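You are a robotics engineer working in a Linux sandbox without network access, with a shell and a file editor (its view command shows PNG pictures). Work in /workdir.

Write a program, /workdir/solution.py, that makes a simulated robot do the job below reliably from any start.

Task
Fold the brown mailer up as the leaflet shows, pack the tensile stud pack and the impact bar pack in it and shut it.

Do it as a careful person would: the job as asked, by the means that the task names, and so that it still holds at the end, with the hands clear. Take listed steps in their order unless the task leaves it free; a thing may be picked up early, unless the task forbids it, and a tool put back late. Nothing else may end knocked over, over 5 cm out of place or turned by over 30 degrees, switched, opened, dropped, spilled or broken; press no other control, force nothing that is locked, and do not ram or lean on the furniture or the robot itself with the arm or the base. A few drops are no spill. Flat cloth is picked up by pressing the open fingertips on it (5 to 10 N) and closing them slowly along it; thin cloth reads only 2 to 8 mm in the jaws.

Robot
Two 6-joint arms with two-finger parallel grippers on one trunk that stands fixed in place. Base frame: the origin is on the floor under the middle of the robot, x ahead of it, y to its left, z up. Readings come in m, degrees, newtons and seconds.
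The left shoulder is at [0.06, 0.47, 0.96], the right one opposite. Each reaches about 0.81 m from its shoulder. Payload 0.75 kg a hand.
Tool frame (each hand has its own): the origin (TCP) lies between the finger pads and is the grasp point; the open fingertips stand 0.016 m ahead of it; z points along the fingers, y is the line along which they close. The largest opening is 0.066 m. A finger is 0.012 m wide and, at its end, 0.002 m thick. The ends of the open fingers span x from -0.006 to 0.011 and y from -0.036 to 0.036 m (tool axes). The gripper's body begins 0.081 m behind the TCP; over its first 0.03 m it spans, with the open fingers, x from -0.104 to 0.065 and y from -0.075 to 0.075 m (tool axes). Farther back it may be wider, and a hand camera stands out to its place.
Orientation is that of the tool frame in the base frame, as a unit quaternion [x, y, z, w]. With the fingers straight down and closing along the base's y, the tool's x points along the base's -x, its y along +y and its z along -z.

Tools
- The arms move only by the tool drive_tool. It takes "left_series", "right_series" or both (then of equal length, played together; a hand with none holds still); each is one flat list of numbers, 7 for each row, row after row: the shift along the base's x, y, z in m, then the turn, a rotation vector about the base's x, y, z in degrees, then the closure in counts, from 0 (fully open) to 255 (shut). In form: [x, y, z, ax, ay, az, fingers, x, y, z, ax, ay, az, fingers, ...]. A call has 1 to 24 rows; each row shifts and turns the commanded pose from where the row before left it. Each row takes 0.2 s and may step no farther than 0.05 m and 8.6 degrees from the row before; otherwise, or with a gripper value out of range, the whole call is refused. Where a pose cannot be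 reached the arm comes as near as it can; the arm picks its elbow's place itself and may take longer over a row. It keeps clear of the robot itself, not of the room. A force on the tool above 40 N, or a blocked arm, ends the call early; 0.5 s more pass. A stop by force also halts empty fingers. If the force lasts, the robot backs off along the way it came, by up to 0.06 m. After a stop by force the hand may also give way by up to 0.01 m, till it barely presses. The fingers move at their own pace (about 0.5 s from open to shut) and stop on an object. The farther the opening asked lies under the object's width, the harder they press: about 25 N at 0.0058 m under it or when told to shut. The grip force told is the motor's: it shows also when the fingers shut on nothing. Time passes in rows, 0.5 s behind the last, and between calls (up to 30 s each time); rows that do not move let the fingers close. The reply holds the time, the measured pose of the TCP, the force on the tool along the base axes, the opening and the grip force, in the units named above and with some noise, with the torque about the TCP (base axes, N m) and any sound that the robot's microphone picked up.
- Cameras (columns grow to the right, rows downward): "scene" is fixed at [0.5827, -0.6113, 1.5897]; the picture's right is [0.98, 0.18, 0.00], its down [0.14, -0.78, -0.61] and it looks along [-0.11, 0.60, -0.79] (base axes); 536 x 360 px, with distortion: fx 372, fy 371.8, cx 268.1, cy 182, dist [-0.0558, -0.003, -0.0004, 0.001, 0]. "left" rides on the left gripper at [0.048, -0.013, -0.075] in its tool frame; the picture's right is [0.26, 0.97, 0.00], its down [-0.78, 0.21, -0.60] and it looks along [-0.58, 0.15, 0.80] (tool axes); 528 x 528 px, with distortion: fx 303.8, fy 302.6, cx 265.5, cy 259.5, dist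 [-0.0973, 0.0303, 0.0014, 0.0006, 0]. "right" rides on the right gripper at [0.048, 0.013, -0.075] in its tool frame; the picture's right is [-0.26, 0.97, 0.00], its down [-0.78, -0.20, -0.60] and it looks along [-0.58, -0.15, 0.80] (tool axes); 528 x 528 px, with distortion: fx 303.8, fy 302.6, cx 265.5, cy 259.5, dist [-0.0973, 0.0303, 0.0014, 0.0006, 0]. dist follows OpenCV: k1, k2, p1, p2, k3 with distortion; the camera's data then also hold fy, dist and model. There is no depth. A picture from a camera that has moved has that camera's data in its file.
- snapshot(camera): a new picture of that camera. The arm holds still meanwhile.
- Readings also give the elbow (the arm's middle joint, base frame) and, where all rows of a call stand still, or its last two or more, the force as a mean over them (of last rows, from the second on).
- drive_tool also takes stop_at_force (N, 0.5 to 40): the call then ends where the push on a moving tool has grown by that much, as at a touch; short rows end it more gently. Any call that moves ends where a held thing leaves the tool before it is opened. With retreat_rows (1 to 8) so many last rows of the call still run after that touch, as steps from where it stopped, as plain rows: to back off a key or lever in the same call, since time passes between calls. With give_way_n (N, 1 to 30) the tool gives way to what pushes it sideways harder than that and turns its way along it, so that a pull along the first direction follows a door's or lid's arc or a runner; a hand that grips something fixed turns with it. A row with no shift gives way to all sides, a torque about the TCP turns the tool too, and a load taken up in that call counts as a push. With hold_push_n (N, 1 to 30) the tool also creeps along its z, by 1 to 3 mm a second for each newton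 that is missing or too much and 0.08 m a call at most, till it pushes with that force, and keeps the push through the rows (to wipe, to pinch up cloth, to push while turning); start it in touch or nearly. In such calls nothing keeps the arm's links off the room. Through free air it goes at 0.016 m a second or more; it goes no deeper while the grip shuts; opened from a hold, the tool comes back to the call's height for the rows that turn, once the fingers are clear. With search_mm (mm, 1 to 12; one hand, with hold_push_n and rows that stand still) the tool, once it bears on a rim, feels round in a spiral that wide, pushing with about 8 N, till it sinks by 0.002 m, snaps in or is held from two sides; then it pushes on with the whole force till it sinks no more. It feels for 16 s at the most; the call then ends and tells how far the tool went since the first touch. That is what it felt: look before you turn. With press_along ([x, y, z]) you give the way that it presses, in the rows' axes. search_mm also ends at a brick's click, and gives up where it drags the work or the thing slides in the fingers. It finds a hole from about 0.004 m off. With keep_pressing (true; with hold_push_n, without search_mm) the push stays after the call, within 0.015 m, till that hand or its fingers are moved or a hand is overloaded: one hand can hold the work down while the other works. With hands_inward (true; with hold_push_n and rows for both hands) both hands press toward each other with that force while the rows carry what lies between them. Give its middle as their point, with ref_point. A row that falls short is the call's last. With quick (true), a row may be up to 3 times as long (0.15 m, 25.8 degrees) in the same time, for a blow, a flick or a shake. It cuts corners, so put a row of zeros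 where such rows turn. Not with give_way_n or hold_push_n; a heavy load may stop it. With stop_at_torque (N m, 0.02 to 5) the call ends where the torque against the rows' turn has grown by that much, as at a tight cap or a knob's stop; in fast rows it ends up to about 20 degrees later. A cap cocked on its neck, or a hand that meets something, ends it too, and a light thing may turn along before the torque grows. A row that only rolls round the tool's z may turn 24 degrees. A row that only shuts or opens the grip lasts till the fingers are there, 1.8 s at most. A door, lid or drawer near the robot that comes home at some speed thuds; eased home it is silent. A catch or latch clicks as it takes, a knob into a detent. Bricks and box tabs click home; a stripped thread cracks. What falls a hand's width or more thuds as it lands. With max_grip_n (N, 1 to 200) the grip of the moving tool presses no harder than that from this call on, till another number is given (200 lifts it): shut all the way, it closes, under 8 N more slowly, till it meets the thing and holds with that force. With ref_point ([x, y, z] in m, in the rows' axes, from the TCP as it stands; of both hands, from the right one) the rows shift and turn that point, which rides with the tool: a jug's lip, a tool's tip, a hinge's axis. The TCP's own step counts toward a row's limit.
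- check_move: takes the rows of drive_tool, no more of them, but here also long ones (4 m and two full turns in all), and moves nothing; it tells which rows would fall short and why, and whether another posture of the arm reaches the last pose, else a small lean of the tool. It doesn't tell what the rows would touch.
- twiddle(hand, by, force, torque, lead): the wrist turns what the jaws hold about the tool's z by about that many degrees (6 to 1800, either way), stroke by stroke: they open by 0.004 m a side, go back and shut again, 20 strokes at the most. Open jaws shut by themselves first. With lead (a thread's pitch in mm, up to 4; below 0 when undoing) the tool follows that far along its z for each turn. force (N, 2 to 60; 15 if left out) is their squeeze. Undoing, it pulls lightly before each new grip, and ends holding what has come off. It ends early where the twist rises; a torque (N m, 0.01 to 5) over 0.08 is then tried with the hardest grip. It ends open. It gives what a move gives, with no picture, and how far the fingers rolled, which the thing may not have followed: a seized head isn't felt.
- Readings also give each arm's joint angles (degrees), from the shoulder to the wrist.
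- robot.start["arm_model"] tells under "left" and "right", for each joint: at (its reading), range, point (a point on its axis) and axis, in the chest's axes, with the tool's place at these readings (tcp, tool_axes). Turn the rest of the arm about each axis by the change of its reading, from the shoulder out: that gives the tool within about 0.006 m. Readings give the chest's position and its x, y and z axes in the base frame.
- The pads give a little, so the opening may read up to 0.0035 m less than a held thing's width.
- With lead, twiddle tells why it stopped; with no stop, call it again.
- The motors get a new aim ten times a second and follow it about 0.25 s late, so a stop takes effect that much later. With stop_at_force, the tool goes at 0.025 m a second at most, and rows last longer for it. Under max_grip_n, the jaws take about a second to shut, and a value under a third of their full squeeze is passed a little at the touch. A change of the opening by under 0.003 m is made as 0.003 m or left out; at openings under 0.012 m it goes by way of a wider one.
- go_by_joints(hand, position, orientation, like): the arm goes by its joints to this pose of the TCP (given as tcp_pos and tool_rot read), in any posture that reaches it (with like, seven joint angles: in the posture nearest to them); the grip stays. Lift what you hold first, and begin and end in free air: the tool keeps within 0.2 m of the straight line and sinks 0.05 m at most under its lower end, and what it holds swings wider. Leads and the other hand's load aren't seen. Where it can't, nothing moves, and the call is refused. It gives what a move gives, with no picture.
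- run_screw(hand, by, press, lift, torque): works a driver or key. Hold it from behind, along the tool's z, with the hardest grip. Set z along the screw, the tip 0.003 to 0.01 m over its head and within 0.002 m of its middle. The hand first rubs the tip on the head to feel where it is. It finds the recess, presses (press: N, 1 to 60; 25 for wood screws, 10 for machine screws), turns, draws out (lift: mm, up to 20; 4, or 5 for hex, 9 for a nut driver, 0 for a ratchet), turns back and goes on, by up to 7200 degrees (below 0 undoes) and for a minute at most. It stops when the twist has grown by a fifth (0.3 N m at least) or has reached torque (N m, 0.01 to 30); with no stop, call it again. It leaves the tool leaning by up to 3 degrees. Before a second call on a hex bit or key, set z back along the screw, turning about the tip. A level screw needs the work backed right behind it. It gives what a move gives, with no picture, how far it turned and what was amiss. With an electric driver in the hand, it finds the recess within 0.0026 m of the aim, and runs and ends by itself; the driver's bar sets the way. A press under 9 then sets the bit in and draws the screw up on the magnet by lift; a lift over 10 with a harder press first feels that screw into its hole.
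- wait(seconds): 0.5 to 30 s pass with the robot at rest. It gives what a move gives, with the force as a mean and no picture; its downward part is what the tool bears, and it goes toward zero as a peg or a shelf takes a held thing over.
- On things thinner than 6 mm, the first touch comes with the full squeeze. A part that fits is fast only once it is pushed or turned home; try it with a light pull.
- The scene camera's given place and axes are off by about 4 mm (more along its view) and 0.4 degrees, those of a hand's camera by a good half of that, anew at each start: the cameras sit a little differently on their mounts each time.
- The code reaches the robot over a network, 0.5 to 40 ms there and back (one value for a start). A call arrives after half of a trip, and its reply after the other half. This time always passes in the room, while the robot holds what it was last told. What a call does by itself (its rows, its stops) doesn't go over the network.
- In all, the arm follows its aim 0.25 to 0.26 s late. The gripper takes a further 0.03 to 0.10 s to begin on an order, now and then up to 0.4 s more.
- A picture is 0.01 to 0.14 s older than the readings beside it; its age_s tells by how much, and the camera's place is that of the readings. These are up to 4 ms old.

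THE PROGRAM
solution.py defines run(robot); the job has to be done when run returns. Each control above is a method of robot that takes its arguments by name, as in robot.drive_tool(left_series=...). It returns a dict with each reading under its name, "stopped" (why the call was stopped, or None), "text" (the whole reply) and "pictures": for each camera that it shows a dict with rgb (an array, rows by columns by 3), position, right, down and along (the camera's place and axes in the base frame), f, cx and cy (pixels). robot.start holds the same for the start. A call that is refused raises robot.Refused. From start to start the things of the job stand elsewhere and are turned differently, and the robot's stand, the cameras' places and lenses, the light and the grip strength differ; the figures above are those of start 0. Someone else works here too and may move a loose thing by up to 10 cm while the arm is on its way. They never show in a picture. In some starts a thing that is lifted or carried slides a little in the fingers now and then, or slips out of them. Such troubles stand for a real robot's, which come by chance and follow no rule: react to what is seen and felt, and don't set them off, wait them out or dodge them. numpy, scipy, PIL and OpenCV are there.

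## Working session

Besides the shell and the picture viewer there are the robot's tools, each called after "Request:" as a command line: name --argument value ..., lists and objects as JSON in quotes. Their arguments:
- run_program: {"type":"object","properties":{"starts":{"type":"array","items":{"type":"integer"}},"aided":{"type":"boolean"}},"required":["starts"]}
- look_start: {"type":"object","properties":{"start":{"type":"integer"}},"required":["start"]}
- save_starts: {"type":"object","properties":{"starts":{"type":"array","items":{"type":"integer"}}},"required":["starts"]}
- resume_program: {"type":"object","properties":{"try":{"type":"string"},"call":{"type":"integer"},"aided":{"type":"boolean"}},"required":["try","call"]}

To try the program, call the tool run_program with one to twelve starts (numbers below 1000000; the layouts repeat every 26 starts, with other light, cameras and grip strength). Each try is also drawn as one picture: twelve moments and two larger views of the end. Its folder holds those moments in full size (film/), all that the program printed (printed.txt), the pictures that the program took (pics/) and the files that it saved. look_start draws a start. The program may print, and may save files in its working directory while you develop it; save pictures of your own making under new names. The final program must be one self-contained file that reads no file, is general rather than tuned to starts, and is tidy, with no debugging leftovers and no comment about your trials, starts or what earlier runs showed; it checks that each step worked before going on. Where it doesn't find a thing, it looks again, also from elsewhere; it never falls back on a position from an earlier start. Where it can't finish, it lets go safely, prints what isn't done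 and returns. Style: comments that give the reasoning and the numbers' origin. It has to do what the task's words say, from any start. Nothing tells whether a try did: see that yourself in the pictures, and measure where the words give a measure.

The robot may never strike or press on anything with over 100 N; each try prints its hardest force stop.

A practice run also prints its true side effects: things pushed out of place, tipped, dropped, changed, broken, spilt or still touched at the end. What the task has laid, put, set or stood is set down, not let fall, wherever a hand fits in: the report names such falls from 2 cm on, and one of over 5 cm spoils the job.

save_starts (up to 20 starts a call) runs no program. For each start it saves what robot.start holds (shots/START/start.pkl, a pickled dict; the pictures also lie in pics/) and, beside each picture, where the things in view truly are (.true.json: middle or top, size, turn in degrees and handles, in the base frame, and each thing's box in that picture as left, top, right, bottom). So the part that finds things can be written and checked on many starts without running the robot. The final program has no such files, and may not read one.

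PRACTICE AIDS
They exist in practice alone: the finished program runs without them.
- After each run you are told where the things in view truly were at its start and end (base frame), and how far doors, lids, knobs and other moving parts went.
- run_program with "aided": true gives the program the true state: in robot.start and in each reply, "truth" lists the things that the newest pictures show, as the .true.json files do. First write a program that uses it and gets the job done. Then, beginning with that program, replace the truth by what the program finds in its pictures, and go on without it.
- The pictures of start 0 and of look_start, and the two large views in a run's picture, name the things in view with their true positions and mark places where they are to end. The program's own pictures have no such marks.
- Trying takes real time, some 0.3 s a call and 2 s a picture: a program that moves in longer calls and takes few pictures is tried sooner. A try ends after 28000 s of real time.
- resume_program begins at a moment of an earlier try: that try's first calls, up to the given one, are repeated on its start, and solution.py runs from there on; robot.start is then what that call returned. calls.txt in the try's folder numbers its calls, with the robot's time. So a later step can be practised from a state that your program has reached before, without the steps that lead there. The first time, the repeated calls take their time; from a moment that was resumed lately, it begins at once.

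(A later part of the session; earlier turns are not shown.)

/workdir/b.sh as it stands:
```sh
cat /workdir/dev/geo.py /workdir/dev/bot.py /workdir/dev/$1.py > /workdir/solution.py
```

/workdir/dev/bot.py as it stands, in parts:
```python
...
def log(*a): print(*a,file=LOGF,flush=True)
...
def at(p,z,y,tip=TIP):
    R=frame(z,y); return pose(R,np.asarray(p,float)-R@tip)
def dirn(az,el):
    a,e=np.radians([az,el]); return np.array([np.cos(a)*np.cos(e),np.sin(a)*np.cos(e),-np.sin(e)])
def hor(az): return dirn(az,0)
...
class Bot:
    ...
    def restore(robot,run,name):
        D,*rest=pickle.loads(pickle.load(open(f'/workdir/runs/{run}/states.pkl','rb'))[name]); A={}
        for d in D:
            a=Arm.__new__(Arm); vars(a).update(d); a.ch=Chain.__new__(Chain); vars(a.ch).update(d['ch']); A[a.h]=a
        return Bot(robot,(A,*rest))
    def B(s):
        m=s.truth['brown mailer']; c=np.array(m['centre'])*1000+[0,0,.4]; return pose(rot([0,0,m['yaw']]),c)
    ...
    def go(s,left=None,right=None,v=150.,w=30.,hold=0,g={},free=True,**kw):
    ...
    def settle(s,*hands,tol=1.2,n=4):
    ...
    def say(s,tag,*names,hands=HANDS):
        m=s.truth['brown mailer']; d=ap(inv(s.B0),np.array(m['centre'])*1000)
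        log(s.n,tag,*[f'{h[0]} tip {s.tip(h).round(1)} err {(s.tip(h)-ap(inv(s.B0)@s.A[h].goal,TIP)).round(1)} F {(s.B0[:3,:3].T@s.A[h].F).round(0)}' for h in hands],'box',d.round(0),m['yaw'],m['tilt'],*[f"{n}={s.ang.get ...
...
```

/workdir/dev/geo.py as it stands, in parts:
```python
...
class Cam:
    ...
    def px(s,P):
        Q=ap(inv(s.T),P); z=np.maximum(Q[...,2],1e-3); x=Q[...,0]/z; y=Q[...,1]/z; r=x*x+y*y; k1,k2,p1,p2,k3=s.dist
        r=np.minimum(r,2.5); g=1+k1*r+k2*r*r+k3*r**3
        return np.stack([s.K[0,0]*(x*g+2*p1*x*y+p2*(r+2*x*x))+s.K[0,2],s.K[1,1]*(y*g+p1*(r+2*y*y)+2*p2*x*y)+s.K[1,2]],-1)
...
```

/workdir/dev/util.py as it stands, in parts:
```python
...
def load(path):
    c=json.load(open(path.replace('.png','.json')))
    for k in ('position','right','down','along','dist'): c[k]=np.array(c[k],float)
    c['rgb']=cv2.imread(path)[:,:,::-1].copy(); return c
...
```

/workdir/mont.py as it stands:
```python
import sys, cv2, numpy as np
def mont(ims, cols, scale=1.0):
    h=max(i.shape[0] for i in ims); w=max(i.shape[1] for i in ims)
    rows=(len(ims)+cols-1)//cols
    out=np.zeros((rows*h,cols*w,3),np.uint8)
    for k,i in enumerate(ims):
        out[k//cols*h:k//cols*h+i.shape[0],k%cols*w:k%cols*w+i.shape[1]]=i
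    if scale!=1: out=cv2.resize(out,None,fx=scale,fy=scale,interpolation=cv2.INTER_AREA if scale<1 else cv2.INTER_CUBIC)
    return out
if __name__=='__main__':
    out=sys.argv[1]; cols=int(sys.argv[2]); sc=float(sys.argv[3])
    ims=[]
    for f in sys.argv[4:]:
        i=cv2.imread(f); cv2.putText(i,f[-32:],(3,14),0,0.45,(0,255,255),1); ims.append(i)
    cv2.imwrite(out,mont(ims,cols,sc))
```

Request:
resume_program --try "007_start4" --call 21 --aided true

```text
start 4: the program ran to its end; ended at 58 s after 10 calls; force stops 0; side effects: none; picture: runs/008_start4/film.png
truly, at the start (base frame, m): brown mailer middle [0.371, 0.027, 0.741], turned -53.0 degrees; tensile stud pack middle [0.647, -0.148, 0.756], turned -17.0 degrees; brown mailer inside top [0.375, 0.029, 0.743], turned -53.0 degrees; impact bar pack middle [0.62, -0.24, 0.756], turned -17.0 degrees; brown mailer left outer wall middle [0.294, 0.129, 0.741], turned to 0.0 degrees (shut 90.0, open 0.0); brown mailer left wall top middle [0.274, 0.155, 0.741], turned to 0.0 degrees (shut 90.0, open 0.0); brown mailer left front ear middle [0.226, 0.07, 0.741], turned to -0.0 degrees (shut 90.0, open 0.0); brown mailer left inner wall middle [0.255, 0.181, 0.741], turned to 0.0 degrees (shut 90.0, open 0.0); brown mailer left back ear middle [0.369, 0.179, 0.741], turned to 0.0 degrees (shut 90.0, open 0.0); brown mailer front wall middle [0.299, -0.028, 0.741], turned to 0.0 degrees (shut 90.0, open 0.0); brown mailer back wall middle [0.444, 0.082, 0.741], turned to -0.0 degrees (shut 90.0, open 0.0); brown mailer left lid wing middle [0.451, 0.223, 0.741], turned to 0.0 degrees (shut 90.0, open 0.0); brown mailer lid middle [0.515, 0.136, 0.741], turned to -0.0 degrees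 (shut 90.0, open 0.0); brown mailer right outer wall middle [0.449, -0.075, 0.741], turned to 0.0 degrees (shut 90.0, open 0.0); brown mailer right front ear middle [0.374, -0.125, 0.741], turned to -0.0 degrees (shut 90.0, open 0.0); brown mailer right back ear middle [0.517, -0.016, 0.741], turned to 0.0 degrees (shut 90.0, open 0.0)
truly, at the end (base frame, m): brown mailer middle [0.372, 0.026, 0.742], turned -53.0 degrees; tensile stud pack middle [0.647, -0.148, 0.756], turned -17.0 degrees; brown mailer inside top [0.375, 0.028, 0.743], turned -53.0 degrees; impact bar pack middle [0.62, -0.24, 0.756], turned -17.0 degrees; brown mailer front wall middle [0.3, -0.029, 0.742], turned to 0.0 degrees (shut 90.0, open 0.0); brown mailer back wall middle [0.445, 0.081, 0.742], turned to -0.0 degrees (shut 90.0, open 0.0); brown mailer right front ear middle [0.375, -0.126, 0.742], turned to 0.0 degrees (shut 90.0, open 0.0); brown mailer left outer wall middle [0.295, 0.128, 0.742], turned to 0.0 degrees (shut 90.0, open 0.0); brown mailer left back ear middle [0.37, 0.177, 0.742], turned to 0.0 degrees (shut 90.0, open 0.0); brown mailer left wall top middle [0.275, 0.154, 0.742], turned to -0.0 degrees (shut 90.0, open 0.0); brown mailer left front ear middle [0.227, 0.069, 0.742], turned to 0.0 degrees (shut 90.0, open 0.0); brown mailer right outer wall middle [0.45, -0.076, 0.742], turned to 0.0 degrees (shut 90.0, open 0.0); brown mailer right back ear middle [0.518, -0.017, 0.742], turned to 0.0 degrees (shut 90.0, open 0.0); brown mailer lid middle [0.516, 0.135, 0.742], turned to -0.0 degrees (shut 90.0, open 0.0); brown mailer left inner wall middle [0.255, 0.18, 0.742], turned to -0.0 degrees (shut 90.0, open 0.0); brown mailer right wall top middle [0.47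, -0.102, 0.742], turned to -0.0 degrees (shut 90.0, open 0.0)
truly, parts that move: brown mailer left outer wall turns from 90 (shut) to 0 (open) degrees: 0 at the start, 0 to 0 on the way, 0 at the end; brown mailer left wall top turns from 90 (shut) to 0 (open) degrees: 0 at the start, 0 to 0 on the way, -0 at the end; brown mailer left front ear turns from 90 (shut) to 0 (open) degrees: -0 at the start, -0 to -0 on the way, 0 at the end; brown mailer left inner wall turns from 90 (shut) to 0 (open) degrees: 0 at the start, 0 to 0 on the way, -0 at the end; brown mailer left back ear turns from 90 (shut) to 0 (open) degrees: 0 at the start, 0 to 0 on the way, 0 at the end; brown mailer front wall turns from 90 (shut) to 0 (open) degrees: 0 at the start, 0 to 0 on the way, 0 at the end; brown mailer back wall turns from 90 (shut) to 0 (open) degrees: -0 at the start, -0 to -0 on the way, -0 at the end; brown mailer left lid wing turns from 90 (shut) to 0 (open) degrees: 0 at the start, 0 to 0 on the way, 0 at the end
```

```bash
cd /workdir; d=$(ls -td runs/*/ | head -1); echo $d; cat $d/log.txt; ls $d/pics; cat $d/calls.txt | tail -12
```

```text
runs/008_start4/
27 above l tip [-19.7  10.4  10.4] err [0.3 0.4 0.4] F [1. 1. 2.] box [1. 0. 1.] -53.0 0
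28  r tip [  44.4 -134.8   76.5] err [ 4.4 -4.8 -3.5] F [ 4. -8.  2.] box [1. 0. 1.] -53.0 0
29  r tip [  43.1 -132.8    6.3] err [ 3.1 -4.8 -3.7] F [ 3. -6.  5.] box [1. 0. 1.] -53.0 0
028_scene.json
028_scene.png
039_scene.json
039_scene.png
040_right.json
040_right.png
20 41.3 s drive_tool
21 41.3 s snapshot
22 45.9 s drive_tool
23 47.4 s drive_tool
24 48.4 s drive_tool
25 49.3 s drive_tool
26 50.3 s drive_tool
27 51.2 s drive_tool
28 56.2 s drive_tool
29 58.0 s drive_tool
30 58.0 s snapshot
31 58.0 s snapshot
```

```bash
cd /workdir; python3 mont.py view/a.png 3 1.1 runs/008_start4/pics/039_scene.png runs/008_start4/pics/040_right.png $(ls runs/007_start4/pics/*_right.png | tail -2 | head -1); ls runs/007_start4/film
```

```text
00_0s.png
01_7s.png
02_20s.png
03_27s.png
04_37s.png
05_41s.png
06_53s.png
07_60s.png
08_67s.png
09_73s.png
10_77s.png
11_77s.png
```

View /workdir/view/a.png

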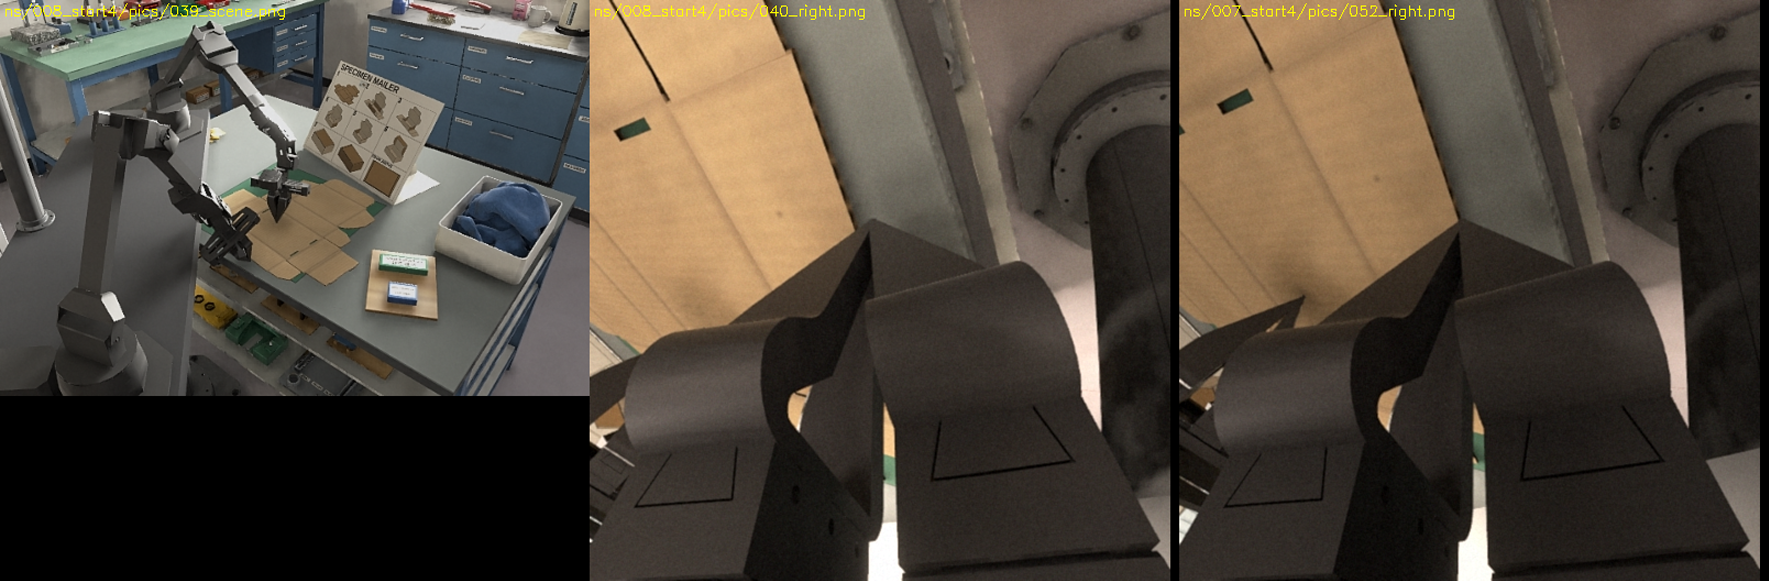

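View /workdir/runs/007_start4/film.png

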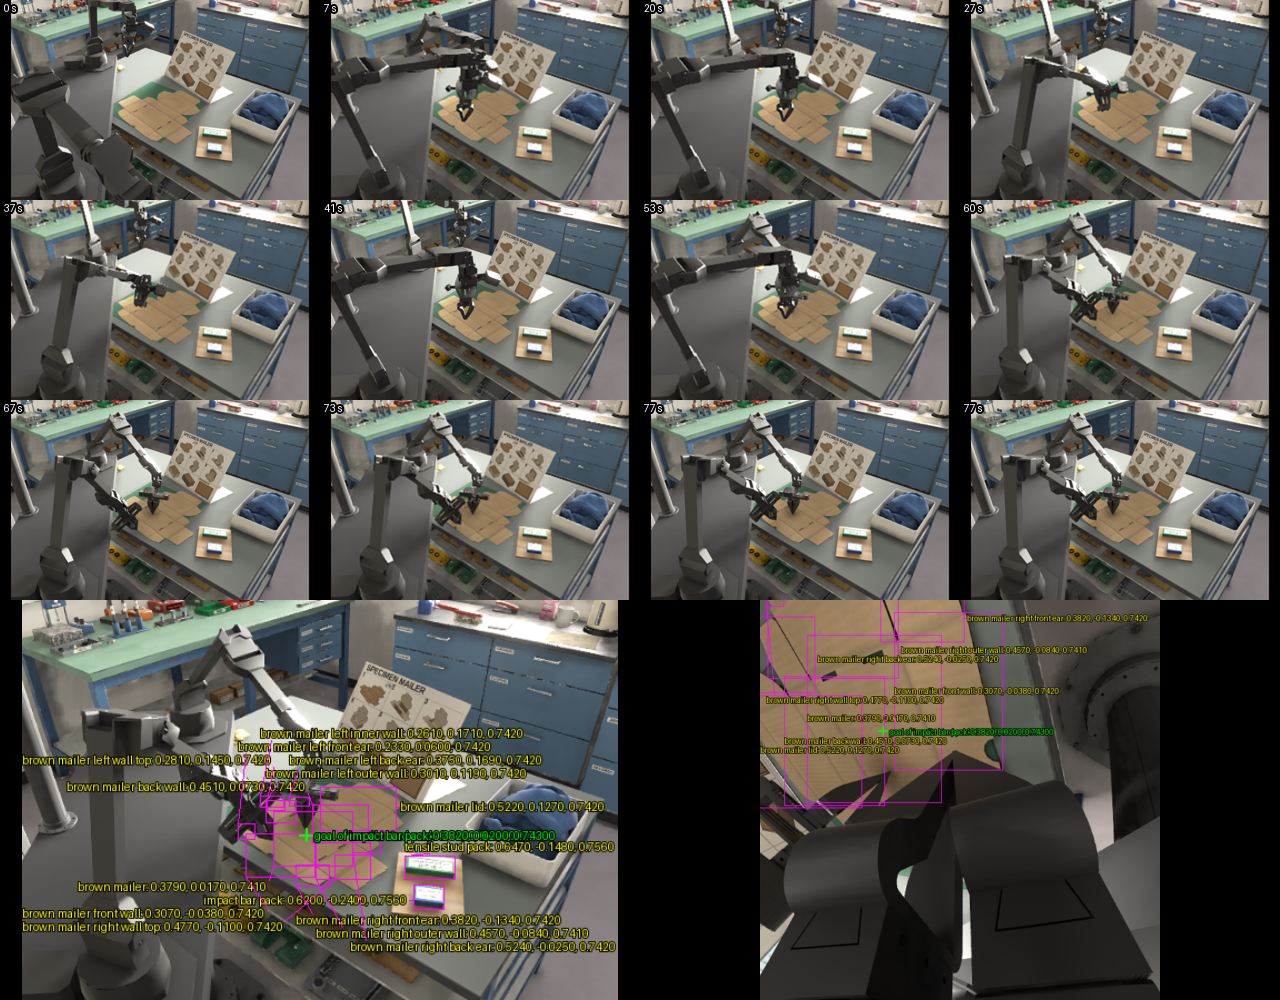

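```bash
cd /workdir; cat > dev/e5.py <<'E'
def run(robot):
    b=Bot.restore(robot,'007_start4','cal'); B=b.B0
    Lp=lambda z:B@at([-20,10,z],dirn(-60,70),hor(30))
    b.go(left=Lp(60),g={'left':255})
    Rp=lambda y,z:B@at([40,y,z],dirn(90,65),-dirn(90,-25))
    b.go(right=Rp(-130,80),g={'right':255}); b.say('',hands=['right'])
    for d in ([0,0,-.01],[-.01,0,0],[0,.01,0]):
        r=robot.check_move(right_series=(d+[0,0,0,255])*16); log({k:v for k,v in r.items() if k not in('truth',)})
    b.go(right=Rp(-128,10),v=60); b.say('',hands=['right'])
    for k in range(4): b.settle('right',n=1); b.say('',hands=['right']); log(b.R.bias,b.R.s,b.R.qd-b.R.q,b.R.q)
    for z in (4,0,-3): b.go(right=Rp(-128,z),v=30,free=False); b.say('down',hands=['right'])
E
sh b.sh e5
python3 - <<'E'
import sys; sys.path.insert(0,'/workdir/dev'); sys.path.insert(0,'/workdir')
from geo import *; from mont import mont
out=[]
for i in (3,18):
    st=pickle.load(open(f'shots/{i}/start.pkl','rb')); c=Cam(st['pictures']['scene']); k=1.7
    v=cv2.resize((255*(c.rgb[:,:,::-1]/255.)**.6).astype(np.uint8),None,fx=k,fy=k)
    for z,col in((880,(0,0,255)),(840,(0,255,0))):
        P=np.array([(-140,-580,z),(180,-580,z),(180,580,z),(-140,580,z),(-140,-580,z)],float)
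        for a,b in zip(P,P[1:]):
            for u in (c.px(np.linspace(a,b,40))+.5)*k: cv2.circle(v,(int(u[0]),int(u[1])),1,col,-1)
    out.append(v)
cv2.imwrite('view/a.png',np.hstack(out))
E
```

```text
(no output)
```

Request:
resume_program --try "007_start4" --call 21 --aided true

```text
start 4: the program ran to its end; ended at 59 s after 13 calls; force stops 0; side effects: none; picture: runs/009_start4/film.png
truly, at the start (base frame, m): brown mailer middle [0.371, 0.027, 0.741], turned -53.0 degrees; tensile stud pack middle [0.647, -0.148, 0.756], turned -17.0 degrees; brown mailer inside top [0.375, 0.029, 0.743], turned -53.0 degrees; impact bar pack middle [0.62, -0.24, 0.756], turned -17.0 degrees; brown mailer left outer wall middle [0.294, 0.129, 0.741], turned to 0.0 degrees (shut 90.0, open 0.0); brown mailer left wall top middle [0.274, 0.155, 0.741], turned to 0.0 degrees (shut 90.0, open 0.0); brown mailer left front ear middle [0.226, 0.07, 0.741], turned to -0.0 degrees (shut 90.0, open 0.0); brown mailer left inner wall middle [0.255, 0.181, 0.741], turned to 0.0 degrees (shut 90.0, open 0.0); brown mailer left back ear middle [0.369, 0.179, 0.741], turned to 0.0 degrees (shut 90.0, open 0.0); brown mailer front wall middle [0.299, -0.028, 0.741], turned to 0.0 degrees (shut 90.0, open 0.0); brown mailer back wall middle [0.444, 0.082, 0.741], turned to -0.0 degrees (shut 90.0, open 0.0); brown mailer left lid wing middle [0.451, 0.223, 0.741], turned to 0.0 degrees (shut 90.0, open 0.0); brown mailer lid middle [0.515, 0.136, 0.741], turned to -0.0 degrees (shut 90.0, open 0.0); brown mailer right outer wall middle [0.449, -0.075, 0.741], turned to 0.0 degrees (shut 90.0, open 0.0); brown mailer right front ear middle [0.374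, -0.125, 0.741], turned to -0.0 degrees (shut 90.0, open 0.0); brown mailer right back ear middle [0.517, -0.016, 0.741], turned to 0.0 degrees (shut 90.0, open 0.0)
truly, at the end (base frame, m): brown mailer middle [0.371, 0.027, 0.741], turned -53.0 degrees; tensile stud pack middle [0.647, -0.148, 0.756], turned -17.0 degrees; brown mailer inside top [0.375, 0.029, 0.743], turned -53.0 degrees; impact bar pack middle [0.62, -0.24, 0.756], turned -17.0 degrees; brown mailer front wall middle [0.299, -0.028, 0.741], turned to 0.0 degrees (shut 90.0, open 0.0); brown mailer right front ear middle [0.374, -0.125, 0.741], turned to -0.0 degrees (shut 90.0, open 0.0); brown mailer back wall middle [0.444, 0.082, 0.741], turned to -0.0 degrees (shut 90.0, open 0.0); brown mailer left outer wall middle [0.294, 0.129, 0.741], turned to 0.0 degrees (shut 90.0, open 0.0); brown mailer left back ear middle [0.369, 0.179, 0.741], turned to 0.0 degrees (shut 90.0, open 0.0); brown mailer left wall top middle [0.274, 0.155, 0.741], turned to 0.0 degrees (shut 90.0, open 0.0); brown mailer left front ear middle [0.226, 0.07, 0.741], turned to -0.0 degrees (shut 90.0, open 0.0); brown mailer right outer wall middle [0.449, -0.075, 0.741], turned to 0.0 degrees (shut 90.0, open 0.0); brown mailer right back ear middle [0.517, -0.016, 0.741], turned to 0.0 degrees (shut 90.0, open 0.0); brown mailer right wall top middle [0.469, -0.101, 0.741], turned to 0.0 degrees (shut 90.0, open 0.0); brown mailer left inner wall middle [0.255, 0.181, 0.741], turned to 0.0 degrees (shut 90.0, open 0.0); brown mailer lid middle [0.515, 0.136, 0.741], turned to -0.0 degrees (shut 90.0, open 0.0)
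truly, parts that move: brown mailer left outer wall turns from 90 (shut) to 0 (open) degrees: 0 at the start, 0 to 0 on the way, 0 at the end; brown mailer left wall top turns from 90 (shut) to 0 (open) degrees: 0 at the start, 0 to 0 on the way, 0 at the end; brown mailer left front ear turns from 90 (shut) to 0 (open) degrees: -0 at the start, -0 to -0 on the way, -0 at the end; brown mailer left inner wall turns from 90 (shut) to 0 (open) degrees: 0 at the start, 0 to 0 on the way, 0 at the end; brown mailer left back ear turns from 90 (shut) to 0 (open) degrees: 0 at the start, 0 to 0 on the way, 0 at the end; brown mailer front wall turns from 90 (shut) to 0 (open) degrees: 0 at the start, 0 to 0 on the way, 0 at the end; brown mailer back wall turns from 90 (shut) to 0 (open) degrees: -0 at the start, -0 to -0 on the way, -0 at the end; brown mailer left lid wing turns from 90 (shut) to 0 (open) degrees: 0 at the start, 0 to 0 on the way, 0 at the end
```

```bash
cd /workdir; d=$(ls -td runs/*/ | head -1); echo $d; cut -c1-900 $d/log.txt
```

```text
runs/009_start4/
23  r tip [  43.4 -134.9   76.2] err [ 3.4 -4.9 -3.8] F [ 3. -6.  3.] box [ 0.  0. -0.] -53.0 0
{'stopped': None, 'text': "right hand would fall short: row 9, 10, 11, 12, 13, 14, 15, 16 (row 9: the arm would meet the robot's body; short by 0.008 m and 0.0 degrees; no clear posture reaches the last pose from here; it does with the tool turned by [-20.0, 23.0, 1.0] degrees about the base axes)", 'right hand would fall short': "row 9, 10, 11, 12, 13, 14, 15, 16 (row 9: the arm would meet the robot's body; short by 0.008 m and 0.0 degrees; no clear posture reaches the last pose from here; it does with the tool turned by [-20.0, 23.0, 1.0] degrees about the base axes)", 'pictures': {}}
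{'stopped': None, 'text': "right hand would fall short: row 10, 11, 12, 13, 14, 15, 16 (row 10: the arm would meet the robot's body; short by 0.009 m and 0.0 degrees; no clear posture reaches the last pose from here)", 'right hand would fall short': "row 10, 11, 12, 13, 14, 15, 16 (row 10: the arm would meet the robot's body; short by 0.009 m and 0.0 degrees; no clear posture reaches the last pose from here)", 'pictures': {}}
{'stopped': None, 'text': 'every row is in reach', 'every row is in reach': '', 'pictures': {}}
24  r tip [  41.2 -131.8    6.9] err [ 1.2 -3.8 -3.1] F [ 2. -4.  5.] box [ 0.  0. -0.] -53.0 0
25  r tip [  41.2 -124.8   11. ] err [1.2 3.2 1. ] F [ 2. -4.  4.] box [ 0.  0. -0.] -53.0 0
[ 0.02 -0.   -1.25 -0.31  0.33  0.89] [ 1.  1. -1. -1.  1.  1.] [ 0.31 -0.02  0.1   1.27  0.37 -1.4 ] [ 65.94  29.32 115.76 -45.9   14.47 -21.7 ]
26  r tip [  42.4 -127.7    9.2] err [ 2.4  0.3 -0.8] F [-1.  3.  0.] box [ 0.  0. -0.] -53.0 0
[ 0.27 -0.   -1.25 -0.31  0.62  0.89] [ 1.  1.  1.  1.  1. -1.] [ 0.29 -0.04 -0.25  0.89  0.32 -1.08] [ 65.96  29.34 116.11 -45.52  14.52 -22.01]
27  r tip [  39.5 -126.6   10.9] err [-0.5  1.4  0.9] F [ 3. -2.  3.] box [ 0.  0. -0.] -53.0 0
[ 0.51 -0.   -1.25  0.4   0.88  0.02] [ 1.  1. -1.  1.  1. -1.] [-0.07 -0.03  0.22  0.47 -0.16 -0.49] [ 66.31  29.33 115.64 -45.1   15.   -22.6 ]
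28  r tip [  40.7 -129.4    8.9] err [ 0.7 -1.4 -1.1] F [-2.  0.  0.] box [ 0.  0. -0.] -53.0 0
[ 0.51 -0.   -1.25  0.78  0.88 -0.37] [-1.  1.  1.  1.  1. -1.] [-0.09 -0.05 -0.22  0.68 -0.07 -0.7 ] [ 66.34  29.35 116.08 -45.3   14.91 -22.39]
29 down r tip [  40.  -130.1    3.8] err [-0.  -2.1 -0.2] F [ 2. -4.  4.] box [ 0.  0. -0.] -53.0 0
30 down r tip [  40.5 -128.5   -0.1] err [ 0.5 -0.5 -0.1] F [ 3. -5.  6.] box [ 0.  0. -0.] -53.0 0
31 down r tip [  40.2 -127.4   -0.3] err [0.2 0.6 2.7] F [  5. -12.  12.] box [ 0.  0. -0.] -53.0 0
```

View /workdir/view/a.png

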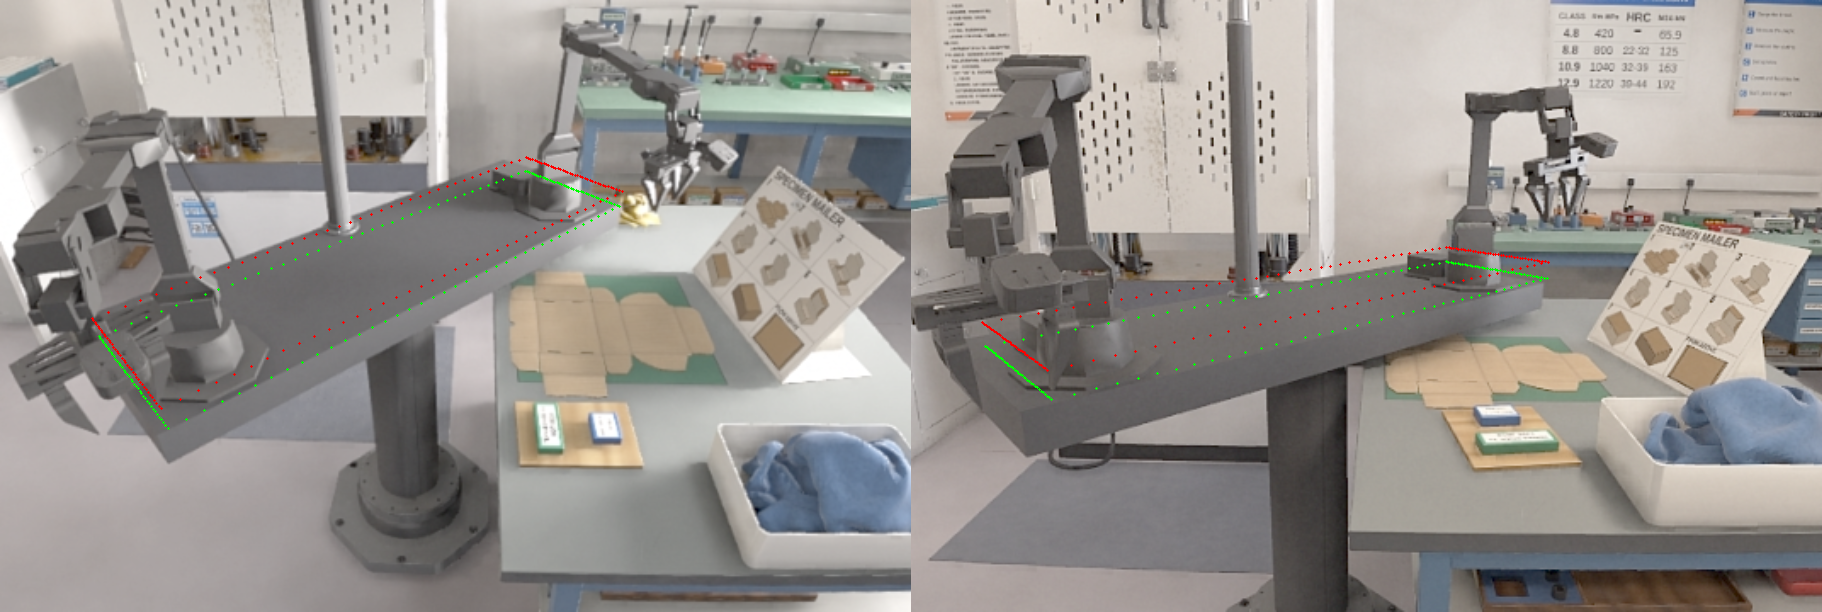

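```bash
cd /workdir && ls && wc -l dev/*.py && ls runs
```

```text
b.sh
dev
mont.py
pics
runs
shots
solution.py
start0
view
  127 dev/bot.py
   22 dev/cal1.py
   38 dev/cal2.py
   26 dev/dry.py
   20 dev/e1.py
   14 dev/e2.py
   14 dev/e3.py
   14 dev/e4.py
   11 dev/e5.py
  127 dev/geo.py
   21 dev/id1.py
    9 dev/id2.py
   42 dev/lib0.py
   13 dev/maps.py
   63 dev/outline.py
   10 dev/util.py
  571 total
003_start0
004_start0
004_start4
004_start9
005_start4
006_start4
007_start4
008_start4
009_start4
```

```bash
cd /workdir && cat dev/geo.py
```

```text
import numpy as np, cv2, pickle, json
from scipy.spatial.transform import Rotation as Rot
from scipy.optimize import least_squares
np.set_printoptions(precision=2, suppress=True, linewidth=200)
EX,EY,EZ=np.eye(3)
def unit(v):
    v=np.asarray(v,float); return v/np.linalg.norm(v)
def rv(R): return np.degrees(Rot.from_matrix(R).as_rotvec())
def rot(v): return Rot.from_rotvec(np.radians(v)).as_matrix()
def pose(R=np.eye(3),p=(0,0,0)):
    T=np.eye(4); T[:3,:3]=R; T[:3,3]=p; return T
def inv(T): return pose(T[:3,:3].T,-T[:3,:3].T@T[:3,3])
def ap(T,P): return np.asarray(P,float)@T[:3,:3].T+T[:3,3]
def about(p,v):
    R=rot(v); p=np.asarray(p,float); return pose(R,p-R@p)
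def frame(z,y):
    z=unit(z); y=np.asarray(y,float); y=unit(y-z*(y@z)); return np.column_stack([np.cross(y,z),y,z])
DOWN=frame([0,0,-1],[0,1,0])

THICK=2.8
def mirror(half): return half+[(-x,y) for x,y in half[::-1]]
def build_panels():
    P={}
    def add(n,parent,hp,d,poly): P[n]=dict(parent=parent,at=np.array([*hp,0.]),axis=np.cross([*d,0.],EZ),out=np.array([*d,0.]),poly=np.array(poly,float))
    add('base',None,(0,0),(1,0),mirror([(98.3,-61.5),(98.3,61.5)]))
    add('front','base',(0,-61.5),(0,-1),mirror([(95.3,-61.5),(95.3,-120.4),(10.5,-120.4),(9.1,-115.2),(5.3,-111.3)])+[(0,-110)][:0])
    add('back','base',(0,61.5),(0,1),mirror([(95.3,61.5),(95.3,120.6)]))
    add('lid','back',(0,120.6),(0,1),mirror([(87.3,120.6),(87.3,240.1)]))
    add('tuck','lid',(0,240.1),(0,1),mirror([(82.5,240.1),(82.5,270.6),(80.8,279),(76.1,286.2),(68.9,290.9),(60.5,292.6)]))
    for s,k in((-1,'L'),(1,'R')):
        f=lambda poly,t=1:[(s*x,t*y) for x,y in poly]
        ear=[(94.9,64.3),(149,64.3),(152.5,68),(152.5,102.5),(128,116.5),(94.9,118.7)]
        add('fear'+k,'front',(s*94.9,-90),(s,0),f(ear,-1))
        add('bear'+k,'back',(s*94.9,90),(s,0),f(ear))
        add('outer'+k,'base',(s*98.3,0),(s,0),f([(98.3,-63),(157.4,-63),(157.4,63),(98.3,63)]))
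        add('top'+k,'outer'+k,(s*157.4,0),(s,0),f([(157.4,-59.7),(164.1,-59.7),(164.1,59.7),(157.4,59.7)]))
        add('inner'+k,'top'+k,(s*164.1,0),(s,0),f([(164.1,-59.7),(221.7,-56.5),(221.7,56.5),(164.1,59.7)]))
        add('wing'+k,'lid',(s*87,180),(s,0),f([(87,123),(100,125),(110,131.5),(120,142.5),(130,157.5),(137.2,173),(137.2,215.8),(87,233.7)]))
    return P
PANELS=build_panels(); NAMES=list(PANELS); HINGES=NAMES[1:]
SLOTS=[np.array([(s*89.6,t*19.6),(s*93.7,t*19.6),(s*93.7,t*44.8),(s*89.6,t*44.8)]) for s in(-1,1) for t in(-1,1)]
def panel_poses(B,ang):
    T={'base':B}
    for n in HINGES:
        p=PANELS[n]; T[n]=T[p['parent']]@about(p['at'],p['axis']*ang.get(n,0.))
    return T
class Cam:
    def __init__(s,pic):
        s.rgb=pic['rgb']; R=np.column_stack([pic['right'],pic['down'],pic['along']]); U,_,V=np.linalg.svd(R)
        s.T0=pose(U@V,np.array(pic['position'])*1000); s.T=s.T0.copy()
        s.K=np.array([[pic['f'],0,pic['cx']],[0,pic.get('fy',pic['f']),pic['cy']],[0,0,1.]]); s.dist=np.array(pic.get('dist',np.zeros(5)),float)
    def px(s,P):
        Q=ap(inv(s.T),P); z=np.maximum(Q[...,2],1e-3); x=Q[...,0]/z; y=Q[...,1]/z; r=x*x+y*y; k1,k2,p1,p2,k3=s.dist
        r=np.minimum(r,2.5); g=1+k1*r+k2*r*r+k3*r**3
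        return np.stack([s.K[0,0]*(x*g+2*p1*x*y+p2*(r+2*x*x))+s.K[0,2],s.K[1,1]*(y*g+p1*(r+2*y*y)+2*p2*x*y)+s.K[1,2]],-1)
    def rays(s,uv):
        q=cv2.undistortPoints(np.asarray(uv,float).reshape(-1,1,2),s.K,s.dist).reshape(-1,2)
        return np.c_[q,np.ones(len(q))]@s.T[:3,:3].T
def flat_samples(step=5.):
    out=[]
    def free(m,n,me):
        q=m+n*1.2
        return not any(cv2.pointPolygonTest(p['poly'].astype(np.float32),tuple(q),True)>-3 for k,p in PANELS.items() if k!=me)
    for name,p in PANELS.items():
        poly=p['poly']; sg=np.sign(cv2.contourArea(poly.astype(np.float32),True))
        for a,b in zip(poly,np.roll(poly,-1,0)):
            L=np.linalg.norm(b-a); t=(b-a)/L; n=sg*np.array([t[1],-t[0]]); k=max(1,int(L/step))
            for u in (np.arange(k)+.5)/k:
                m=a+u*(b-a)
                if free(m,n,name) and not(name[:5]=='inner' and abs(n[0])>.9 and 18<abs(m[1])<47): out.append((*m,*n))
    for poly in SLOTS:
        sg=-np.sign(cv2.contourArea(poly.astype(np.float32),True))
        for a,b in zip(poly,np.roll(poly,-1,0)):
            L=np.linalg.norm(b-a); t=(b-a)/L; n=sg*np.array([t[1],-t[0]]); k=max(1,int(L/step))
            for u in (np.arange(k)+.5)/k: out.append((*(a+u*(b-a)),*n))
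    return np.array(out)
FLAT=flat_samples()
def samp(im,uv): return cv2.remap(im,uv[...,0].astype(np.float32),uv[...,1].astype(np.float32),cv2.INTER_LINEAR,borderMode=cv2.BORDER_REPLICATE)
def fit_flat(c,B,ranges=(40,30,20,12,8,5,3,3),dbg=None):
    im=cv2.GaussianBlur(c.rgb.astype(np.float32),(0,0),0.7); S=im.sum(2)
    red=(im[...,0]-0.5*im[...,1]-0.5*im[...,2]); card=red/(S/3+8)
    h,w=S.shape
    for rg in ranges:
        N=np.c_[FLAT[:,2:],0*FLAT[:,0]]@B[:3,:3].T; P=ap(B,np.c_[FLAT[:,:2],0*FLAT[:,0]])
        side=np.einsum('ij,ij->i',c.T[:3,3]-P,N)>0
        P=P+np.where(side,-1,1)[:,None]*THICK/2*B[:3,2]
        u=c.px(P); t=c.px(P+np.cross(N,B[:3,2]))-u; t/=np.linalg.norm(t,axis=1)[:,None]; n=np.c_[t[:,1],-t[:,0]]
        n*=np.sign(np.einsum('ij,ij->i',c.px(P+N)-u,n))[:,None]
        o=np.arange(-rg-3,rg+3.01,.5); U=u[:,None]+o[None,:,None]*n[:,None]
        pc=samp(card,U); pr=samp(red if rg<6 else card,U); ps=samp(S,U)
        g=pr[:,:-2]-pr[:,2:]; ok=(pc[:,:-12]>0.17)&(pc[:,12:]<0.1)&(ps[:,12:]>0.28*ps[:,:-12])
        g=g[:,5:-5]*ok; k=g.argmax(1); i=np.arange(len(k)); kk=np.clip(k,1,g.shape[1]-2)
        gw=np.stack([g[i,kk-1],g[i,kk],g[i,kk+1]],1); d=o[6:-6][kk]+.5*np.clip((gw[:,0]-gw[:,2])/(2*(gw[:,0]-2*gw[:,1]+gw[:,2])-1e-9),-1,1)
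        good=(g[i,k]>0)&(u>4).all(1)&(u[:,0]<w-5)&(u[:,1]<h-5)
        Pg,ng,tg=P[good],n[good],u[good]+d[good,None]*n[good]; T=c.T.copy()
        def res(x):
            c.T=pose(rot(x[3:])@T[:3,:3],T[:3,3]+x[:3])
            return np.r_[np.einsum('ij,ij->i',c.px(Pg)-tg,ng),(c.T[:3,3]-c.T0[:3,3])/10*rg/5,rv(c.T[:3,:3]@c.T0[:3,:3].T)/4*rg/5]
        r=least_squares(res,np.zeros(6),loss='cauchy',f_scale=max(.5,rg/6)); e=res(r.x)[:-6]
    if dbg is not None:
        v=c.rgb[:,:,::-1].copy()
        for q in np.clip(c.px(P),-9,999): cv2.circle(v,(int(round(q[0])),int(round(q[1]))),0,(255,0,0),-1)
        for q,ee in zip(tg,e): cv2.circle(v,(int(round(q[0])),int(round(q[1]))),1,(0,255,0) if abs(ee)<1 else (0,0,255),-1)
        dbg.append(v)
    return (abs(e)<1).sum(),np.median(abs(e)),(P[good],ng,tg,e,good)
class Chain:
    def __init__(s,m,chest=(0,0,960.)):
        j=[0,1,3,4,5,6]; s.at=np.array(m['at'])[j]; s.lim=np.array(m['range'])[j]
        s.pt=np.array(m['point'])[j]*1000+chest; s.ax=np.array([unit(m['axis'][k]) for k in j])
        U,_,V=np.linalg.svd(np.array(m['tool_axes']).T); s.T0=pose(U@V,np.array(m['tcp'])*1000+chest)
    def fk(s,q,full=False):
        T=np.eye(4); pts=[]; axs=[]
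        for p,a,d in zip(s.pt,s.ax,q-s.at):
            pts.append(ap(T,p)); axs.append(T[:3,:3]@a); T=T@about(p,a*d)
        return (T@s.T0,np.array(pts),np.array(axs)) if full else T@s.T0
    def jac(s,q):
        T,p,a=s.fk(q,True); return T,np.vstack([np.cross(a,T[:3,3]-p).T*np.pi/180,a.T])
    def ik(s,T,q):
        q=np.array(q,float)
        for _ in range(60):
            A,J=s.jac(q); e=np.r_[(T-A)[:3,3],rv(T[:3,:3]@A[:3,:3].T)]
            if abs(e).max()<1e-3: break
            d=np.linalg.solve(J.T@J+1e-4*np.eye(6),J.T@e); q+=d/max(1,abs(d).max()/15)
        return q,abs(e).max()
    def grav(s,q):
        T,p,a=s.fk(q,True); cm=[(p[1]+p[2])/2,(p[2]+p[4])/2,(p[4]+T[:3,3])/2-T[:3,0]*15]; m=[.8,.75,.75]; first=[1,2,5]
        return np.array([sum(np.cross(c-p[j],-EZ*9.81*mm)@a[j]/1000 for c,mm,f in zip(cm,m,first) if j<=f or (f==2 and j==3 and False)) for j in range(6)])
```

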